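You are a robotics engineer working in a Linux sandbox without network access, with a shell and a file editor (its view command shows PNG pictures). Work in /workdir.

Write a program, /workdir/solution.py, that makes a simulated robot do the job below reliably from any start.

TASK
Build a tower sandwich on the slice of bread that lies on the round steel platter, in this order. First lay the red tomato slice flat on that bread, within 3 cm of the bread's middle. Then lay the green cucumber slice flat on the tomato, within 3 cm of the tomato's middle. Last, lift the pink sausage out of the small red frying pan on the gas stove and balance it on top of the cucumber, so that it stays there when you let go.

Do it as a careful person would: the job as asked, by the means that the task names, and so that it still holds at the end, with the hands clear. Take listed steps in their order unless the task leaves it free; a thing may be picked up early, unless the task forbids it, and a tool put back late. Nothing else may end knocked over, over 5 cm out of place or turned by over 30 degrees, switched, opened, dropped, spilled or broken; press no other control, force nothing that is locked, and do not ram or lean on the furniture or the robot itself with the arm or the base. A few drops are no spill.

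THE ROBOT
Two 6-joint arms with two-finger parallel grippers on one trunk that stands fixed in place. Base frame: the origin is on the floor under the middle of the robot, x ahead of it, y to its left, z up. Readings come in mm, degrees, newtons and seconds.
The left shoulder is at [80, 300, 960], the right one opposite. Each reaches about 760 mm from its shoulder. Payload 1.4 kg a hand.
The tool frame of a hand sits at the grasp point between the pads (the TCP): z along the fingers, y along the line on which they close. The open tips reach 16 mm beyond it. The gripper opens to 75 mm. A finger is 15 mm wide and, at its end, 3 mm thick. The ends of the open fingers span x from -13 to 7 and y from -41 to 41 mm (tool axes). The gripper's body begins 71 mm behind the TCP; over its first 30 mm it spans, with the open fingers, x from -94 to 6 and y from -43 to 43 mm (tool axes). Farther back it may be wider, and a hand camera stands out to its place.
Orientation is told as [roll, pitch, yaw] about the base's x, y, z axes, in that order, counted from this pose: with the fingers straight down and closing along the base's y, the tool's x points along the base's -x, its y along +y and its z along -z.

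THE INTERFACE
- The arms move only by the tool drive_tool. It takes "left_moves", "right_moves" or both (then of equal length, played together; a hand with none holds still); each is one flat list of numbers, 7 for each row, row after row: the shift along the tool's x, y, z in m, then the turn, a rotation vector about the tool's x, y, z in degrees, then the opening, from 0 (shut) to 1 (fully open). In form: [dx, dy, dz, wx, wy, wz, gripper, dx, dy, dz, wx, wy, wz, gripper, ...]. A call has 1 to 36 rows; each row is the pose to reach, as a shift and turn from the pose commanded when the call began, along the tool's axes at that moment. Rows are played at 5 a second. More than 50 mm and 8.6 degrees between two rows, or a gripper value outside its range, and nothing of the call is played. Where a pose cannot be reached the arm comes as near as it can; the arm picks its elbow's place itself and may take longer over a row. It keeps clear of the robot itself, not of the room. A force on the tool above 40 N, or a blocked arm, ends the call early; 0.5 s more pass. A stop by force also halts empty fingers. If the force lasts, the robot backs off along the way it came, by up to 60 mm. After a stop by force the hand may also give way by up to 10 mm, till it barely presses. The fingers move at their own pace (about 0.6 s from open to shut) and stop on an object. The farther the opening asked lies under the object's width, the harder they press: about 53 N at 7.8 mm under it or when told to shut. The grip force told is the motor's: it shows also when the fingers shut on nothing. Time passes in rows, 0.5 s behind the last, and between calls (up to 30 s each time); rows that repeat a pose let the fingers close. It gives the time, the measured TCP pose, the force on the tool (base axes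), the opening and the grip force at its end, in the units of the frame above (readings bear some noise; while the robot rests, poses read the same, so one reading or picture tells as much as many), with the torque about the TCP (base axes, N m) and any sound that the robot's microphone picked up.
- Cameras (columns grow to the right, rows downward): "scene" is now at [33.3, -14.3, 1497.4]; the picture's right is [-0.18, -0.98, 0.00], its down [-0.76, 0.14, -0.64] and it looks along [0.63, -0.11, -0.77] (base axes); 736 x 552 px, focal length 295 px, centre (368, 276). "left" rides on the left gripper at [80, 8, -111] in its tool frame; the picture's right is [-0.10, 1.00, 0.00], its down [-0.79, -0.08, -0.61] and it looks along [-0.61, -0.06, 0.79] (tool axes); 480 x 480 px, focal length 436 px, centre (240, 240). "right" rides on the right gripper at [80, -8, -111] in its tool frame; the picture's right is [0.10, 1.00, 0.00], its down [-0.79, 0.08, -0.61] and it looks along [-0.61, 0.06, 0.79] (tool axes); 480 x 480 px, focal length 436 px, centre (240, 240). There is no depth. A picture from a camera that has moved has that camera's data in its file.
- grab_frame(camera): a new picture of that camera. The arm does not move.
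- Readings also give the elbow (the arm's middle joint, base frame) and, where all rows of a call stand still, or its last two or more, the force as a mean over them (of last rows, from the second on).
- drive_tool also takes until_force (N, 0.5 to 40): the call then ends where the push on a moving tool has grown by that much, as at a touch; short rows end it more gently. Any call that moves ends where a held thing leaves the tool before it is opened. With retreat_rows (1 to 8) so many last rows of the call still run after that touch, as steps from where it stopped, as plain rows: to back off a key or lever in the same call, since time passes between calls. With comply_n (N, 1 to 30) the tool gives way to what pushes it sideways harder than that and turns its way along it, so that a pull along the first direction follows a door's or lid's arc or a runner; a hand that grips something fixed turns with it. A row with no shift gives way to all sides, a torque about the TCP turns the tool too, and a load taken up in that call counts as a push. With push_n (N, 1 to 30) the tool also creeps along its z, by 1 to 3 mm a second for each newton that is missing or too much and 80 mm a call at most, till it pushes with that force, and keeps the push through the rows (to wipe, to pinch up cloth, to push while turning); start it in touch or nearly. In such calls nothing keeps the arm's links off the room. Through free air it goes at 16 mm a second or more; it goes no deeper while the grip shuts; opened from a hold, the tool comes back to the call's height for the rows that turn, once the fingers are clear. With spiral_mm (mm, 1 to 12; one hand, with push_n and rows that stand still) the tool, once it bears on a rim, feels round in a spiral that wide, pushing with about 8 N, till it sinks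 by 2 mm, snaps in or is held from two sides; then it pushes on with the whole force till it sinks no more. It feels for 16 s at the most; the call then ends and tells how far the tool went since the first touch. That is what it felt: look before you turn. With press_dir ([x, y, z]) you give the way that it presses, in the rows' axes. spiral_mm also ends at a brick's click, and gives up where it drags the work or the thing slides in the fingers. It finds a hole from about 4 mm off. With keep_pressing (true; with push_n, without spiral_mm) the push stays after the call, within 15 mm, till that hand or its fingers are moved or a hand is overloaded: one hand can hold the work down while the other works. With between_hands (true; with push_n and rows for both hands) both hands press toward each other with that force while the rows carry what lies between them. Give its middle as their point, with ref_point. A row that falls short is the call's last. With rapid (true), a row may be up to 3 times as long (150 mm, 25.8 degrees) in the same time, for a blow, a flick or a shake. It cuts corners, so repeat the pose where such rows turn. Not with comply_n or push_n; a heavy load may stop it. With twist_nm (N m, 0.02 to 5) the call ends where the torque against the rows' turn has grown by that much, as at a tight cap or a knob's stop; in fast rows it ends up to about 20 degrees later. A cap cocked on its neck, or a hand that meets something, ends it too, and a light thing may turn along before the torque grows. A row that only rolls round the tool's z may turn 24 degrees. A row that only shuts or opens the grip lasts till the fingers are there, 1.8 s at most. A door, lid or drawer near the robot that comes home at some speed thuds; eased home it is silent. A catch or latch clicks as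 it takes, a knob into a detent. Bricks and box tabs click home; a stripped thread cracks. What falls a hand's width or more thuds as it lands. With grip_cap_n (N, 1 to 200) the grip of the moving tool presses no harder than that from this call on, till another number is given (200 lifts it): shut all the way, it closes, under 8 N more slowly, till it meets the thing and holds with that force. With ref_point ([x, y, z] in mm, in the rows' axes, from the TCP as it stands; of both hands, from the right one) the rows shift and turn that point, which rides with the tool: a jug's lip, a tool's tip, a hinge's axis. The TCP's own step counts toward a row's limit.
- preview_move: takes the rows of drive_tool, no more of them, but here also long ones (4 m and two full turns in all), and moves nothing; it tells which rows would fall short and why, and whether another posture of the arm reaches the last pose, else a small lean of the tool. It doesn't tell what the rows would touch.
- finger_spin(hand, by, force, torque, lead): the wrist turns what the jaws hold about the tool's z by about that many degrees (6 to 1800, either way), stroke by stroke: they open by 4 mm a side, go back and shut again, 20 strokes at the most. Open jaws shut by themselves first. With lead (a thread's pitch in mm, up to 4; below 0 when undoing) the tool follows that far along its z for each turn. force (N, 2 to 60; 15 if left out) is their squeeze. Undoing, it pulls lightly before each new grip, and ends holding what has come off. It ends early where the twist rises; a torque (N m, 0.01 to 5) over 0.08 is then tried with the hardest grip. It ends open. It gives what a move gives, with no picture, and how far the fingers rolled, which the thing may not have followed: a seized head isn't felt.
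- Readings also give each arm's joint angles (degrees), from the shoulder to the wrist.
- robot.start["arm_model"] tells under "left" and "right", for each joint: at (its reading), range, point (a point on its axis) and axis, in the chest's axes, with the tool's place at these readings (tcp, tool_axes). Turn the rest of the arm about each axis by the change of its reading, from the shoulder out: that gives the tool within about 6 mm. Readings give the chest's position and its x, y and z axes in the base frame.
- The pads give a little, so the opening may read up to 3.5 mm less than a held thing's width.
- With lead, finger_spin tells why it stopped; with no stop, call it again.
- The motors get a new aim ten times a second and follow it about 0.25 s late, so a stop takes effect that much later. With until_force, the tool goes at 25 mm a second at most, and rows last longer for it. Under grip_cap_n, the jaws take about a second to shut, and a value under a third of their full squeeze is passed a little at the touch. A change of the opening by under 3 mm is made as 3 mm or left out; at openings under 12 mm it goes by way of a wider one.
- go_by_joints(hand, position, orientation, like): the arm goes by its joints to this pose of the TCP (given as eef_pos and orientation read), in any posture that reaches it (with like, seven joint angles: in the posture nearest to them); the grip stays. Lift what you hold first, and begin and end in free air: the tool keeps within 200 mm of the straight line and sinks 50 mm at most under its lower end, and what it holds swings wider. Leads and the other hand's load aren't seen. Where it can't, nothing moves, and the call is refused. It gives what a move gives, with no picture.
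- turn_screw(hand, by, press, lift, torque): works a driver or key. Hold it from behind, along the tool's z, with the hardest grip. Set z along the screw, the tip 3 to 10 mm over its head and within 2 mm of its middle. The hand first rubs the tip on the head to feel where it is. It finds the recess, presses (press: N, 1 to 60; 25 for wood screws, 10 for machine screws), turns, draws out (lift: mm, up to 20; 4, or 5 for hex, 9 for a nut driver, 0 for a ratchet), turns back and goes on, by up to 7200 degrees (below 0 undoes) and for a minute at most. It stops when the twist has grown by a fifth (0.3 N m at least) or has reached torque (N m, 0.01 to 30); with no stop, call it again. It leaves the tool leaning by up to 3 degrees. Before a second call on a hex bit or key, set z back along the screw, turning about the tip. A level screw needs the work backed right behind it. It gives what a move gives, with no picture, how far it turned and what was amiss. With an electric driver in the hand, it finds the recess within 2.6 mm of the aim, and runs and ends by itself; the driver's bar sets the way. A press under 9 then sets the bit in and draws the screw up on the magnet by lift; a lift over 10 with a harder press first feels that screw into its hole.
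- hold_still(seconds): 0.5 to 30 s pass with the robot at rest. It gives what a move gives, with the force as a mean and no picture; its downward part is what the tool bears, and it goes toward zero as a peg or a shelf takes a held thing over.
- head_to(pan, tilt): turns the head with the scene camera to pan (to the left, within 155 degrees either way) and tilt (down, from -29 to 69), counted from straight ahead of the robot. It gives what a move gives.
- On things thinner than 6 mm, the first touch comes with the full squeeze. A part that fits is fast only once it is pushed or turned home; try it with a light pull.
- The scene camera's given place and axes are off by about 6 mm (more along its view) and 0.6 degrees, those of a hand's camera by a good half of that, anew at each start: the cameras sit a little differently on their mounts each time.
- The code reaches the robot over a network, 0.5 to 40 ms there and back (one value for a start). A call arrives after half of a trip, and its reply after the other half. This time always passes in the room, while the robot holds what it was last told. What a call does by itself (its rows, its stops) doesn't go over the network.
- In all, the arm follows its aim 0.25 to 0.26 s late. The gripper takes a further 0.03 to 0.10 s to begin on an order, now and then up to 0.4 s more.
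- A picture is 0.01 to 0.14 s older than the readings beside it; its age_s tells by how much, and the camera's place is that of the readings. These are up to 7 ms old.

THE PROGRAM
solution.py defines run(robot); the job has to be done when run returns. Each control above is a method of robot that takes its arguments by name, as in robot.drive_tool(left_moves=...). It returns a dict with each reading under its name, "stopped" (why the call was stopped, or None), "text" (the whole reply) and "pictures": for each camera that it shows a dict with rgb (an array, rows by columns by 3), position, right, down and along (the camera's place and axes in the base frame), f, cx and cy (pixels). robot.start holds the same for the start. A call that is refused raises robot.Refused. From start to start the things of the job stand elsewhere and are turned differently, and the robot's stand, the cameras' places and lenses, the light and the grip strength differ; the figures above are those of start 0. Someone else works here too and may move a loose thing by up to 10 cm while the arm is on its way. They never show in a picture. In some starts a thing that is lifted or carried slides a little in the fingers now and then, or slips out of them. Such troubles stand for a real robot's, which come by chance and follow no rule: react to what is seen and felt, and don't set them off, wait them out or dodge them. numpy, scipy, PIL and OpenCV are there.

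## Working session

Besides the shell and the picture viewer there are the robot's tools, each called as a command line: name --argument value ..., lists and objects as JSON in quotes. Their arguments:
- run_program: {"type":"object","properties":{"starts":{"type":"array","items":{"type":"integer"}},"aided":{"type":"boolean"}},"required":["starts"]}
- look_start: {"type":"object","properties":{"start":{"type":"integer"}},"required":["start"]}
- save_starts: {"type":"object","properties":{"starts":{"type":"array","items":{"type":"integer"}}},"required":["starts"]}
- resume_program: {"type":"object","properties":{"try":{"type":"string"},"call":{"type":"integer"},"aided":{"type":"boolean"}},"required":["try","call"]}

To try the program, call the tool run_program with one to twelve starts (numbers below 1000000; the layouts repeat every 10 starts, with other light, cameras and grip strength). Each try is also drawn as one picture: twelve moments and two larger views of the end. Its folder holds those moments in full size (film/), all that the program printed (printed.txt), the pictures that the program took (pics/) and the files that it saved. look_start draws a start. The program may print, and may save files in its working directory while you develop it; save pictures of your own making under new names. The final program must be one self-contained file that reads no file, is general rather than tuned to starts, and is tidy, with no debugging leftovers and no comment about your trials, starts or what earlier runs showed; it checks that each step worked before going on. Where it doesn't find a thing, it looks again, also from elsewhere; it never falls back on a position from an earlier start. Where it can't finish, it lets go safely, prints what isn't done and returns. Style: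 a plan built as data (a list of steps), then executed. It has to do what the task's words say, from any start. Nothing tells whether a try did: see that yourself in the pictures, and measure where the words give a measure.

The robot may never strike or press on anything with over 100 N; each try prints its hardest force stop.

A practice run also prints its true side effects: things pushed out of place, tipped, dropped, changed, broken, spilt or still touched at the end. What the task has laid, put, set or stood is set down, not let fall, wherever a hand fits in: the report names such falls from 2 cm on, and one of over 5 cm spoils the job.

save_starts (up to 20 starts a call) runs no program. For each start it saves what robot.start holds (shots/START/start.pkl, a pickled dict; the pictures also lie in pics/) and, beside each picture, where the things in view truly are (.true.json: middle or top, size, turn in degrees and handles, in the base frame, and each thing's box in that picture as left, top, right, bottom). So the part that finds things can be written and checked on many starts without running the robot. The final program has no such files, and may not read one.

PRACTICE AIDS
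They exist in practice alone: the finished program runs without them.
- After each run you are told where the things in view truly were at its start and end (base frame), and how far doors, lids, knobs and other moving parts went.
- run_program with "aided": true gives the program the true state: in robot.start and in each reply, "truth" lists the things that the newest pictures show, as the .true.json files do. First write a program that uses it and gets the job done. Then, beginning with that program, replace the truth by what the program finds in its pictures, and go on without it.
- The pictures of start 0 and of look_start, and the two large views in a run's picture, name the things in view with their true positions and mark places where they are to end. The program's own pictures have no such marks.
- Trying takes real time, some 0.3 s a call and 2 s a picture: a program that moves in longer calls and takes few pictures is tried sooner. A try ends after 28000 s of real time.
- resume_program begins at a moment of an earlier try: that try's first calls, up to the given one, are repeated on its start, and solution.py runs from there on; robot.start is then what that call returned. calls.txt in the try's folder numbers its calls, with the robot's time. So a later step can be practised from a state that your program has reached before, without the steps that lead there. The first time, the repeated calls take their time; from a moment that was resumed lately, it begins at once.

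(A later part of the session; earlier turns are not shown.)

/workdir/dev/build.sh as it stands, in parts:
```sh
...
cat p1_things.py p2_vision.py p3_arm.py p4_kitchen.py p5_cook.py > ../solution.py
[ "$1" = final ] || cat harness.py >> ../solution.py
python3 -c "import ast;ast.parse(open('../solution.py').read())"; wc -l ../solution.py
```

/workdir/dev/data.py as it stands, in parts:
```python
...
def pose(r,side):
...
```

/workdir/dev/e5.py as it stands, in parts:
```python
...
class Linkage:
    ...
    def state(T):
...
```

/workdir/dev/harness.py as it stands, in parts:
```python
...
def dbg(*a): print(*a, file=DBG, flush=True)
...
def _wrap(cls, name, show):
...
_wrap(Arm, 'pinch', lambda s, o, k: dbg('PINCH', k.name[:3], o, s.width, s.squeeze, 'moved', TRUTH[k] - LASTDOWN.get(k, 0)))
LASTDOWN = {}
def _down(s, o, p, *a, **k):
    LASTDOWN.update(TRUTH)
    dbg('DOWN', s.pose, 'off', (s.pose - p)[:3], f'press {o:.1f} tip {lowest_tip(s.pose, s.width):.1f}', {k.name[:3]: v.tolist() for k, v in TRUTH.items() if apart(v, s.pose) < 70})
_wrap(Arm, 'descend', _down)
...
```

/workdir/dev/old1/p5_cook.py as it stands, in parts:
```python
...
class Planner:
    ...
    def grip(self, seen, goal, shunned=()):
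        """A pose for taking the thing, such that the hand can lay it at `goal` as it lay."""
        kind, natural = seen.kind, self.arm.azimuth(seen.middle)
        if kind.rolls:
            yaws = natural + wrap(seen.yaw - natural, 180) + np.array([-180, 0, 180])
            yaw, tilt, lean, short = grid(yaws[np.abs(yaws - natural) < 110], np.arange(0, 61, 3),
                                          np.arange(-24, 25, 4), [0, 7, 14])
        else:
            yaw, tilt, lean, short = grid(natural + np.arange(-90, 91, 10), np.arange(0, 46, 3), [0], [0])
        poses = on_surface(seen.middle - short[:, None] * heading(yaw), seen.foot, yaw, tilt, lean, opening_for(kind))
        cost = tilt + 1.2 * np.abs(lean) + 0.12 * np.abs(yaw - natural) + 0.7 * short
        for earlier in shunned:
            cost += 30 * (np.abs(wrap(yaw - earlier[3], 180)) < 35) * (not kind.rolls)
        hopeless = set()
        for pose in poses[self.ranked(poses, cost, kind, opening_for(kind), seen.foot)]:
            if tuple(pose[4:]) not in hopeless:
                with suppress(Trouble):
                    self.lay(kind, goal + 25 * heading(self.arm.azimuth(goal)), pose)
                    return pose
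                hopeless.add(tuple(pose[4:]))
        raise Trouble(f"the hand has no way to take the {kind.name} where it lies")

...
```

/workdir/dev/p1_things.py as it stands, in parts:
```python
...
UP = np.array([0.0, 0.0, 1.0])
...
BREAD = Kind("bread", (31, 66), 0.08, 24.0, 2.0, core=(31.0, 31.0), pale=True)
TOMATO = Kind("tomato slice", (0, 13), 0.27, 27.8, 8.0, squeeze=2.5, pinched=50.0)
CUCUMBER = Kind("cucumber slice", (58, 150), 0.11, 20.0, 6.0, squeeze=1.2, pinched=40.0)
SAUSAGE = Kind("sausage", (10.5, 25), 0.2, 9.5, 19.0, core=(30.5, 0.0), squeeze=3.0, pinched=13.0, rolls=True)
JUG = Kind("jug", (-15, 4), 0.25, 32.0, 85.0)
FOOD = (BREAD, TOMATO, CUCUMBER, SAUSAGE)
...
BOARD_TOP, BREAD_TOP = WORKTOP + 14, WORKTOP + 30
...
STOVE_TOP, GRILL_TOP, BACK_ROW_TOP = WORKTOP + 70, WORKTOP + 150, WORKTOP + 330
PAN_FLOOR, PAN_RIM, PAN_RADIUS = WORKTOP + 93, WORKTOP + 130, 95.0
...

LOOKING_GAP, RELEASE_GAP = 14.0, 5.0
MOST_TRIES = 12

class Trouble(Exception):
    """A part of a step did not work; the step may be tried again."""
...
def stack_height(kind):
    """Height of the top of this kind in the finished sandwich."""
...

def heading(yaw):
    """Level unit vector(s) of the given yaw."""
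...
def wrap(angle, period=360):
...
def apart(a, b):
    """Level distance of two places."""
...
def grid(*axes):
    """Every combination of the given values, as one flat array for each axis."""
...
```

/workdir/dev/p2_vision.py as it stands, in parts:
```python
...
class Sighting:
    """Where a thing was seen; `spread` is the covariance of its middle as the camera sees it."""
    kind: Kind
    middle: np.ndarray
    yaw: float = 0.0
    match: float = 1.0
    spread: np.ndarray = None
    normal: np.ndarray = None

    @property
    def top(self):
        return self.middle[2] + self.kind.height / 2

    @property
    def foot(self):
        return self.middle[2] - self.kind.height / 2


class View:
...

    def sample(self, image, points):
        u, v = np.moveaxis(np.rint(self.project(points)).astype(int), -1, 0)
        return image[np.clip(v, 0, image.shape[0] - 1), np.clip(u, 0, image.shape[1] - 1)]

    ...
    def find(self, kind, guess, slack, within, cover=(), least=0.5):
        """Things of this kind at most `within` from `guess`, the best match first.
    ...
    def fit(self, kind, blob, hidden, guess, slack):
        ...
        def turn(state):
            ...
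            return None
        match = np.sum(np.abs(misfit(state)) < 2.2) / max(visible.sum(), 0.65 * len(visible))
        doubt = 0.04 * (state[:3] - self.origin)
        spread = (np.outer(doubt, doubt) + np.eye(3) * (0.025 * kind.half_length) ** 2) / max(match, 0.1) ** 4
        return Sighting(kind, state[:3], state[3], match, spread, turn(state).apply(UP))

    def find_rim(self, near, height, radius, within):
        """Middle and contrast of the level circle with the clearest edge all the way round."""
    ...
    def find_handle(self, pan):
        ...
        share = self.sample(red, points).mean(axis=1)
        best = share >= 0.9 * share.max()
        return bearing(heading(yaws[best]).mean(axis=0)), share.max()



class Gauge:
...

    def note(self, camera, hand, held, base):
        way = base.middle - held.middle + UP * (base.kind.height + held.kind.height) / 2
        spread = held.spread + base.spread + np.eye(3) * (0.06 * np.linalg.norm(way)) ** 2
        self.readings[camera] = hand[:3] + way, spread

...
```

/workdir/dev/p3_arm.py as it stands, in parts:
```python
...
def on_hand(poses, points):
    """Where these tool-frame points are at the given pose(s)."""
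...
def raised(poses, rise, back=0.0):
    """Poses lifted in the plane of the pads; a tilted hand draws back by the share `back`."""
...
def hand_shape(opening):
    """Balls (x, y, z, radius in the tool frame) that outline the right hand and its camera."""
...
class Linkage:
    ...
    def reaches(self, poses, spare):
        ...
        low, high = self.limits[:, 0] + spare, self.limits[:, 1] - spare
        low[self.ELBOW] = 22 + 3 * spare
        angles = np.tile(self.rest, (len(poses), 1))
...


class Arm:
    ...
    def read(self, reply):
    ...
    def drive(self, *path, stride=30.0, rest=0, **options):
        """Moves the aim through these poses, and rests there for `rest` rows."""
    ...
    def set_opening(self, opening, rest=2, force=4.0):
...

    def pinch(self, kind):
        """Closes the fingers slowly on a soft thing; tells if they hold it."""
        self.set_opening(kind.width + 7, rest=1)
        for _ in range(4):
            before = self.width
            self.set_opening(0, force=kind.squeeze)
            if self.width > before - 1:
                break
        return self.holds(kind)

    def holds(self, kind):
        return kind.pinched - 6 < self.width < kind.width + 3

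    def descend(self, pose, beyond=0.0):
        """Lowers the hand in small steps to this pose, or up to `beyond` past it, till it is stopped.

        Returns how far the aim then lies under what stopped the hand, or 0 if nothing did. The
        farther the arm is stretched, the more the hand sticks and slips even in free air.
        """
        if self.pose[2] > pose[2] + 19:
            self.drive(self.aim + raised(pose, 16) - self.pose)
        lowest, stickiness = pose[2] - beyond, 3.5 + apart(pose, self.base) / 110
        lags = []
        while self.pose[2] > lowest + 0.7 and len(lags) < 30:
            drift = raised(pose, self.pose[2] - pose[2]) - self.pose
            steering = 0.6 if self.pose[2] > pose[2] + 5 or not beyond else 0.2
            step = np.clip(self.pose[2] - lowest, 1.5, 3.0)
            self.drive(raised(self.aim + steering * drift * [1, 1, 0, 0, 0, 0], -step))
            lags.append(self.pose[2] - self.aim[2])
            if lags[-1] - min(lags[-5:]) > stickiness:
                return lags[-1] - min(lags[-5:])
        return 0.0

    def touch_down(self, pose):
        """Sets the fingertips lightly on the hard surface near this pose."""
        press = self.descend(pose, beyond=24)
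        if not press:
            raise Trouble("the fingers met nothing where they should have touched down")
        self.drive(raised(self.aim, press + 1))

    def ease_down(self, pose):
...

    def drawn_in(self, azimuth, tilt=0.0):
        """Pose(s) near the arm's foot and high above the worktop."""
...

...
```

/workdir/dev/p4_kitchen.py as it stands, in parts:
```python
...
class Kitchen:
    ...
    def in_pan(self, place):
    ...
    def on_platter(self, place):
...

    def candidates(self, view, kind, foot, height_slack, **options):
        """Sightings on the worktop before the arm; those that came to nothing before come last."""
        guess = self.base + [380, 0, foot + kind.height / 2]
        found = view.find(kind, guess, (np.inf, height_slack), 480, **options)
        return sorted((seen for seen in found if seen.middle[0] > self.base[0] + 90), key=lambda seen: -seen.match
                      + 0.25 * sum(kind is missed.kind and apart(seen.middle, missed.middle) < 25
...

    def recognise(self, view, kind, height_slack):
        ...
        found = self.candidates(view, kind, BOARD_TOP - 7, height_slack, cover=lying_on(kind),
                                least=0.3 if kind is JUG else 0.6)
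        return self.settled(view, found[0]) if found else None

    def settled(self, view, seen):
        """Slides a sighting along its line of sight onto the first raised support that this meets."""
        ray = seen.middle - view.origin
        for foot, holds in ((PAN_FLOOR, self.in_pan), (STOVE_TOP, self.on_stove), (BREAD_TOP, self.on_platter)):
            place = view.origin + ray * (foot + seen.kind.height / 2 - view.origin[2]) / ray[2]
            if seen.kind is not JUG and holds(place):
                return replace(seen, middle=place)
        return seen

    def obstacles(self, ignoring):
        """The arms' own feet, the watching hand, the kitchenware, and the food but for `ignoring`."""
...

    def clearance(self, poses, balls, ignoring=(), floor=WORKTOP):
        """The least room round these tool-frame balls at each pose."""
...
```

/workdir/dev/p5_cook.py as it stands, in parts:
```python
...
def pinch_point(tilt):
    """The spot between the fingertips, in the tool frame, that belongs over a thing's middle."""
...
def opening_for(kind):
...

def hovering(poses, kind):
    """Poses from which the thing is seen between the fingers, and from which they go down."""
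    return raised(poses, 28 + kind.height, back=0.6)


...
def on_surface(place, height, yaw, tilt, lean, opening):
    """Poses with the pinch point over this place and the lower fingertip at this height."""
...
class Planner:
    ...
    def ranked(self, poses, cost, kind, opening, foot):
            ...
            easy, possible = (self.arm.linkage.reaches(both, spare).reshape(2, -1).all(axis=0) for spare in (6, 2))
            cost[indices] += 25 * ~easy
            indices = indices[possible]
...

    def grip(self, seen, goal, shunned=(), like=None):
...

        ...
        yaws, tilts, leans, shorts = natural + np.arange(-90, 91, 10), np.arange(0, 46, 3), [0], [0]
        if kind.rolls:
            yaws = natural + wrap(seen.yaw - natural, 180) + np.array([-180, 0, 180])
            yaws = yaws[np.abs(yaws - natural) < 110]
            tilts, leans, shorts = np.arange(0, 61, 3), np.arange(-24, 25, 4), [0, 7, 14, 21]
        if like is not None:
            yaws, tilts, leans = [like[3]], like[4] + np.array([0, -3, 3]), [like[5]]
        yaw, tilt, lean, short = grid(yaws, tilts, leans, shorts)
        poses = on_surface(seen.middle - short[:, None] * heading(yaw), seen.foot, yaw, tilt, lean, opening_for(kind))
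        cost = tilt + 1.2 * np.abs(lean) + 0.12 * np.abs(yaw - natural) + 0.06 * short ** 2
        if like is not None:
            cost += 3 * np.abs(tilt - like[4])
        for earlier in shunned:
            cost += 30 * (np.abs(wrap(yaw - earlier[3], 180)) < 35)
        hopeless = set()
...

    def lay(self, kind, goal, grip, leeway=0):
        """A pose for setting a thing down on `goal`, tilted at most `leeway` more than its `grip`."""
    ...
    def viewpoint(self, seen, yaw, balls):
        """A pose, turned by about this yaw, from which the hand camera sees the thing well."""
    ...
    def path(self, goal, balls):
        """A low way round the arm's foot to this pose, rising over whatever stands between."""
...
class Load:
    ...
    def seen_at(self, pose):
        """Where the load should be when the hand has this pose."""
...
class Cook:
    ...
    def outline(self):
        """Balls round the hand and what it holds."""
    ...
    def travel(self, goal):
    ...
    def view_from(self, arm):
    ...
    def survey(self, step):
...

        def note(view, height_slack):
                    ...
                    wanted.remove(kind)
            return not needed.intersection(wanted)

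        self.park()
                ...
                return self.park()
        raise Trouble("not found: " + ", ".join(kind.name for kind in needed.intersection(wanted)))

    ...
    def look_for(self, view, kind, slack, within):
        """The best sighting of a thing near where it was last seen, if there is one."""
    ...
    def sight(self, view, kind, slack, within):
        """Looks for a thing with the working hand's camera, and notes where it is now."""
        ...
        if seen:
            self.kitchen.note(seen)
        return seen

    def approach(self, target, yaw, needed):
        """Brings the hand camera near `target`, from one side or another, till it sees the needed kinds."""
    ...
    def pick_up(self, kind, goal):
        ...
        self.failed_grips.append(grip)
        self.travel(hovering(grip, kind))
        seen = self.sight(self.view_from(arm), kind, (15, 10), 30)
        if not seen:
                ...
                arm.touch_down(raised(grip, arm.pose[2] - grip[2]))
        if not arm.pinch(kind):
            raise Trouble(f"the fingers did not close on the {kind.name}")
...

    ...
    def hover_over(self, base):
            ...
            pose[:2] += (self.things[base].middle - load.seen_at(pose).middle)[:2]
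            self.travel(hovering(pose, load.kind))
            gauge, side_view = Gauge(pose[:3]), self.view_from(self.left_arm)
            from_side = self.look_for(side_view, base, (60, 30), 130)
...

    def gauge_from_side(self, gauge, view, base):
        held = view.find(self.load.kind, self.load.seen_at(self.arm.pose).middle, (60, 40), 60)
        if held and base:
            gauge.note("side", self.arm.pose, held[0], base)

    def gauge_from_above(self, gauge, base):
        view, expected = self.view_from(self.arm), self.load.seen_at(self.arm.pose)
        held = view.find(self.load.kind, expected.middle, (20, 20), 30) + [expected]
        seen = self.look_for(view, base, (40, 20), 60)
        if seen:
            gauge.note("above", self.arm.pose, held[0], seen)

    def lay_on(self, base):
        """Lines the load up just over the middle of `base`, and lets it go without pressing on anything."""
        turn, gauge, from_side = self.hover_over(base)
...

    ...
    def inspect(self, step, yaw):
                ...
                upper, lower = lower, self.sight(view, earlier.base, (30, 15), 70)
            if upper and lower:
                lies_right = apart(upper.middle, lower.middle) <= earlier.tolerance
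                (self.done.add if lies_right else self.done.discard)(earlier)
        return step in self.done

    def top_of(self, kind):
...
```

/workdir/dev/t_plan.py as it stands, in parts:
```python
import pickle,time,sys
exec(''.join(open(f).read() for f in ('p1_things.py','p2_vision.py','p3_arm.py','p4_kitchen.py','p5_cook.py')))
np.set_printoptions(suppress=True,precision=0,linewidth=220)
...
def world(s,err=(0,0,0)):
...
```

```bash
cd /workdir/dev; python3 - <<'E'
def sub(f,a,b,n=1):
    s=open(f).read(); assert s.count(a)>=1,(f,a); open(f,'w').write(s.replace(a,b))
def between(f,a,b,new):
    s=open(f).read(); i=s.index(a); j=s.index(b,i); open(f,'w').write(s[:i]+new+s[j:])
sub('p1_things.py','squeeze=3.0, pinched=13.0','squeeze=4.5, pinched=12.0')
sub('p1_things.py','LOOKING_GAP, RELEASE_GAP = 14.0, 5.0','HOVER_GAP, LOOKING_GAP, RELEASE_GAP = 34.0, 15.0, 5.0')
# ---- vision
sub('p2_vision.py','''    spread: np.ndarray = None
    normal: np.ndarray = None
''','''    spread: np.ndarray = None
''')
sub('p2_vision.py','''        doubt = 0.04 * (state[:3] - self.origin)
        spread = (np.outer(doubt, doubt) + np.eye(3) * (0.025 * kind.half_length) ** 2) / max(match, 0.1) ** 4
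        return Sighting(kind, state[:3], state[3], match, spread, turn(state).apply(UP))
''','''        doubt = (0.03 + 4 / size) * (state[:3] - self.origin)
        spread = np.outer(doubt, doubt) + np.eye(3) * (0.025 * kind.half_length / max(match, 0.1) ** 2) ** 2
        return Sighting(kind, state[:3], state[3], match, spread)
''')
sub('p2_vision.py','''    def sample(self, image, points):''','''    def at_height(self, seen, height):
        """The sighting, slid along its line of sight to this height."""
        ray = seen.middle - self.origin
        return replace(seen, middle=self.origin + ray * (height - self.origin[2]) / ray[2])

    def as_far_as(self, seen, place):
        """The sighting, slid along its line of sight to the distance of this place."""
        ray = seen.middle - self.origin
        ray *= np.linalg.norm(place - self.origin) / np.linalg.norm(ray)
        spread = np.eye(3) * np.linalg.eigvalsh(seen.spread).min()
        return replace(seen, middle=self.origin + ray, spread=spread)

    def sample(self, image, points):''')
sub('p2_vision.py','share.max()\n\n\n\nclass','share.max()\n\n\nclass')
sub('p2_vision.py','''        way = base.middle - held.middle + UP * (base.kind.height + held.kind.height) / 2
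        spread = held.spread + base.spread + np.eye(3) * (0.06 * np.linalg.norm(way)) ** 2
''','''        way = base.middle - held.middle + UP * (base.kind.height + held.kind.height) / 2
        spread = held.spread + base.spread + np.eye(3) * (0.05 * (held.middle[2] - base.middle[2])) ** 2
''')
# ---- arm
sub('p3_arm.py','22 + 3 * spare','15 + 3.5 * spare')
between('p3_arm.py','    def pinch(self','    def drawn_in','''    def pinch(self, kind):
        """Closes the fingers slowly on a soft thing; tells if they hold it."""
        self.set_opening(kind.width + 7, rest=1)
        for extra in (0, 0, 0, 1, 2):
            before = self.width
            self.set_opening(0, force=kind.squeeze + extra)
            if before - 1 < self.width < kind.width + 3:
                break
        return self.holds(kind)

    def holds(self, kind):
        return kind.pinched - 6 < self.width < kind.width + 3

    def descend(self, pose, beyond=0.0):
        """Lowers the hand in small steps to this pose, or up to `beyond` past it; tells if it was stopped.

        A stopped hand is left resting lightly on what it met. The farther the arm is stretched,
        the longer the hand may stick even in free air.
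        """
        self.drive(self.aim + raised(pose, np.clip(self.pose[2] - pose[2], 5, 16)) - self.pose)
        lowest, patience = pose[2] - beyond, 3 + apart(pose, self.base) / 62
        trail = [(self.aim[2], self.pose[2])]
        while self.pose[2] > lowest + 0.7 and len(trail) < 30:
            drift = raised(pose, self.pose[2] - pose[2]) - self.pose
            steering = 0.6 if self.pose[2] > pose[2] + 5 or not beyond else 0.2
            step = np.clip(self.pose[2] - lowest, 1.5, 3.0)
            self.drive(raised(self.aim + steering * drift * [1, 1, 0, 0, 0, 0], -step))
            trail.append((self.aim[2], self.pose[2]))
            earlier = np.array([entry for entry in trail if entry[0] > self.aim[2] + patience - 0.5])
            if len(earlier) and self.pose[2] > earlier[:, 1].min() - 2:
                free_lag = np.median(earlier[:, 1] - earlier[:, 0])
                self.drive(raised(self.aim, self.pose[2] - free_lag - self.aim[2] + 0.5))
                return True
        return False

    def touch_down(self, pose):
        """Sets the fingertips lightly on the hard surface near this pose."""
        if not self.descend(pose, beyond=24):
            raise Trouble("the fingers met nothing where they should have touched down")

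    def ease_down(self, pose):
        """Lowers the hand to this pose in free air; it backs off if it meets anything."""
        if self.descend(pose):
            self.drive(raised(self.aim, 5))

''')
# ---- kitchen
between('p4_kitchen.py','    def note(self','    def candidates','''    def note(self, view, seen):
        """Takes a new sighting of a known thing, and of the pan if it lies in there."""
        last = self.things[seen.kind].middle
        if self.in_pan(last):
            near = self.pan + (seen.middle - last) * (apart(seen.middle, last) < 45)
            rim = seen.foot + PAN_RIM - PAN_FLOOR
            pan, contrast = view.find_rim(near, rim, PAN_RADIUS, 24)
            self.pan = pan if contrast > 0.2 else np.append(near[:2], rim)
        self.things[seen.kind] = seen

''')
between('p4_kitchen.py','        ray = seen.middle - view.origin','    def obstacles','''        for foot, holds in ((PAN_FLOOR, self.in_pan), (STOVE_TOP, self.on_stove), (BREAD_TOP, self.on_platter)):
            slid = view.at_height(seen, foot + seen.kind.height / 2)
            if seen.kind is not JUG and holds(slid.middle):
                return slid
        return seen

''')
sub('p4_kitchen.py','''        """Sightings on the worktop before the arm; those that came to nothing before come last."""
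        guess = self.base + [380, 0, foot + kind.height / 2]
        found = view.find(kind, guess, (np.inf, height_slack), 480, **options)
''','''        """Sightings before the arm, or near where the thing was; those that came to nothing come last."""
        place, within = (self.things[kind].middle, 140) if kind in self.things else (self.base + [380, 0, 0], 480)
        guess = np.append(place[:2], foot + kind.height / 2)
        found = view.find(kind, guess, (np.inf, height_slack), within, **options)
''')
sub('p4_kitchen.py','least=0.3 if kind is JUG else 0.6','least=0.3 if kind is JUG else 0.7')
# ---- cook
sub('p5_cook.py','''def hovering(poses, kind):
    """Poses from which the thing is seen between the fingers, and from which they go down."""
    return raised(poses, 28 + kind.height, back=0.6)
''','''def hovering(poses, kind):
    """Poses just clear of the thing, from which the fingers go down round it."""
    return raised(poses, 28 + kind.height, back=0.6)
''')
sub('p5_cook.py','cost[indices] += 25 * ~easy','cost[indices] += 10 * ~easy')
between('p5_cook.py','        if kind.rolls:\n            yaws','        for earlier in shunned','''        if kind.rolls:
            yaws = natural + wrap(seen.yaw - natural, 180) + np.add.outer([-180, 0, 180], [-10, -5, 0, 5, 10]).ravel()
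            yaws = yaws[np.abs(yaws - natural) < 110]
            tilts, leans, shorts = np.arange(0, 64, 3), [-16, -8, 0, 8, 16], [0, 6, 12]
        yaw, tilt, lean, short = grid(yaws, tilts, leans, shorts)
        poses = on_surface(seen.middle - short[:, None] * heading(yaw), seen.foot, yaw, tilt, lean, opening_for(kind))
        cost = (tilt + 0.05 * lean ** 2 + 0.12 * np.abs(yaw - natural) + 0.06 * short ** 2
                + 0.04 * kind.rolls * wrap(yaw - seen.yaw, 180) ** 2)
        if like is not None:
            cost += np.abs(poses[:, 3:] - like[3:]) @ [1.0, 1.5, 1.0]
''')
sub('p5_cook.py','cost += 30 * (np.abs(wrap(yaw - earlier[3], 180)) < 35)','cost += 30 * (np.abs(wrap(yaw - earlier[3], 180)) < 35) * (not kind.rolls)')
sub('p5_cook.py','self.kitchen.note(seen)','self.kitchen.note(view, seen)')
sub('p5_cook.py','''            return not needed.intersection(wanted)
''','''            return needed.issubset(self.things)
''')
sub('p5_cook.py','needed.intersection(wanted)))','needed.difference(self.things)))')
between('p5_cook.py','        self.travel(hovering(grip, kind))\n        seen','        if not arm.pinch','''        if grip[4] > STEEPEST_HOVER_VIEW:
            self.approach(kind, grip[3], [kind])
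        else:
            self.travel(hovering(grip, kind))
            if not self.sight(self.view_from(arm), kind, (15, 10), 30):
                raise Trouble(f"the {kind.name} is no longer under the hand")
        seen = self.things[kind]
        grip = self.planner.grip(seen, goal, like=grip)
        if np.abs(hovering(grip, kind) - arm.pose).max() > 12:
            self.travel(hovering(grip, kind))
        if self.kitchen.on_platter(grip):
            arm.ease_down(raised(grip, 2))
        else:
            arm.touch_down(grip)
            arm.drive(raised(arm.aim, (kind.pinched - arm.width) / 2 * abs(np.sin(np.radians(grip[5])))))
''')
sub('p1_things.py','MOST_TRIES = 12','STEEPEST_HOVER_VIEW = 42.0\nMOST_TRIES = 12')
sub('p5_cook.py','            self.travel(hovering(pose, load.kind))\n            gauge','            self.travel(raised(pose, HOVER_GAP, back=0.3))\n            gauge')
between('p5_cook.py','    def gauge_from_side','    def lay_on','''    def gauge_from_side(self, gauge, view, base):
        expected = self.load.seen_at(self.arm.pose).middle
        held = view.find(self.load.kind, expected, (60, 40), 70)
        if held and base:
            gauge.note("side", self.arm.pose, view.as_far_as(held[0], expected), base)

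    def gauge_from_above(self, gauge, base):
        view, expected = self.view_from(self.arm), self.load.seen_at(self.arm.pose)
        held = view.find(self.load.kind, expected.middle, (20, 20), 35)
        seen = self.look_for(view, base, (40, 20), 60)
        if seen:
            gauge.note("above", self.arm.pose, view.as_far_as(held[0], expected.middle) if held else expected, seen)

''')
sub('p5_cook.py','''            if upper and lower:
''','''            if upper and lower:
                upper = view.at_height(upper, lower.top + upper.kind.height / 2)
''')
# ---- harness
sub('harness.py',"f'press {o:.1f} tip","f'press {o*1:.1f} tip")
sub('harness.py',"LASTDOWN = {}","""LASTDOWN = {}; GA = []
def _ga(cam):
    def f(s, o, gauge, *a):
        GA.append(dict(cam=cam, n=s.robot.n, load=(s.load.kind.name, s.load.grip, s.load.middle), pose=s.arm.pose, width=s.arm.width, left=s.left_arm.pose, things={k.name: v.middle.copy() for k, v in s.things.items()}, truth={k.name: v for k, v in TRUTH.items()}, gauge=id(gauge), guess=gauge.readings['guess'][0]))
        pickle.dump(GA, open('ga.pkl', 'wb'))
    return f
_wrap(Cook, 'gauge_from_side', _ga('side')); _wrap(Cook, 'gauge_from_above', _ga('above'))
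_wrap(Kitchen, 'note', lambda s, o, v, seen: s.in_pan(seen.middle) and dbg('PAN', s.pan - seen.middle))""")
E
./build.sh; cat > t_far.py <<'E'
from t_plan import *
for s,err in ((0,(0,0,0)),(4,(12,4,9)),(4,(20,4,9)),(0,(15,-5,5)),(0,(-6,5,-6)),(0,(22,0,-10)),(7,(0,3,7)),(2,(0,0,0)),(8,(0,0,0))):
    c=world(s,np.array(err,float)); P=c.planner; seen=c.things[SAUSAGE]; a=c.arm; a.width=47; t0=time.time()
    for k in (TOMATO,CUCUMBER): c.things[k]=Sighting(k,np.append(c.things[BREAD].middle[:2],stack_height(k)-k.height/2))
    try:
        g=P.grip(seen,c.top_of(CUCUMBER)); v=P.viewpoint(seen,g[3],c.outline()); a.pose=v; p=P.path(hovering(g,SAUSAGE),c.outline())
        print(s,err,g,'short',((seen.middle-on_hand(g,pinch_point(g[4])[None])[0])@heading(g[3])).round(),'clear',c.kitchen.clearance(g[None],hand_shape(47),FOOD,floor=0).round(),'view',v,'lay',P.lay(SAUSAGE,c.top_of(CUCUMBER),g,6)[3:],f'{time.time()-t0:.1f}')
    except Trouble as e: print(s,err,e)
E
python3 t_far.py
```

```text
1172 ../solution.py
0 (0, 0, 0) [ 724. -340.  908.  -31.   57.    0.] short 6.0 clear [10.] view [ 621. -325. 1033.  -11.   40.    0.] lay [34. 57.  0.] 1.1
4 (12, 4, 9) [ 740. -289.  920.  -31.   60.    8.] short -0.0 clear [5.] view [ 584. -262. 1074.  -11.   40.    0.] lay [38. 60.  8.] 1.2
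4 (20, 4, 9) [ 748. -289.  920.  -31.   60.    8.] short -0.0 clear [5.] view [ 567. -257. 1091.  -11.   40.    0.] lay [38. 60.  8.] 1.2
0 (15, -5, 5) [ 739. -346.  916.  -31.   57.    8.] short 6.0 clear [5.] view [ 587. -321. 1070.  -11.   40.    0.] lay [34. 57.  8.] 0.9
0 (-6, 5, -6) [ 724. -338.  906.  -36.   54.    8.] short 0.0 clear [12.] view [ 618. -310. 1027.  -16.   40.    0.] lay [34. 54.  8.] 0.9
0 (22, 0, -10) [ 741. -338.  902.  -31.   54.    8.] short 12.0 clear [6.] view [ 619. -320. 1039.  -11.   40.    0.] lay [34. 54.  8.] 0.9
7 (0, 3, 7) [ 677. -288.  920.  -41.   45.    8.] short 6.0 clear [19.] view [ 597. -260. 1012.  -21.   35.    0.] lay [42. 45.  8.] 0.9
2 (0, 0, 0) [ 630. -343.  914.  -41.   30.    8.] short 6.0 clear [24.] view [ 603. -317.  972.  -41.   35.    0.] lay [42. 30.  8.] 0.9
8 (0, 0, 0) [ 581. -294.  914.  -41.   18.    8.] short 6.0 clear [21.] view [ 553. -268.  965.  -41.   25.    0.] lay [51. 18.  8.] 0.9
```

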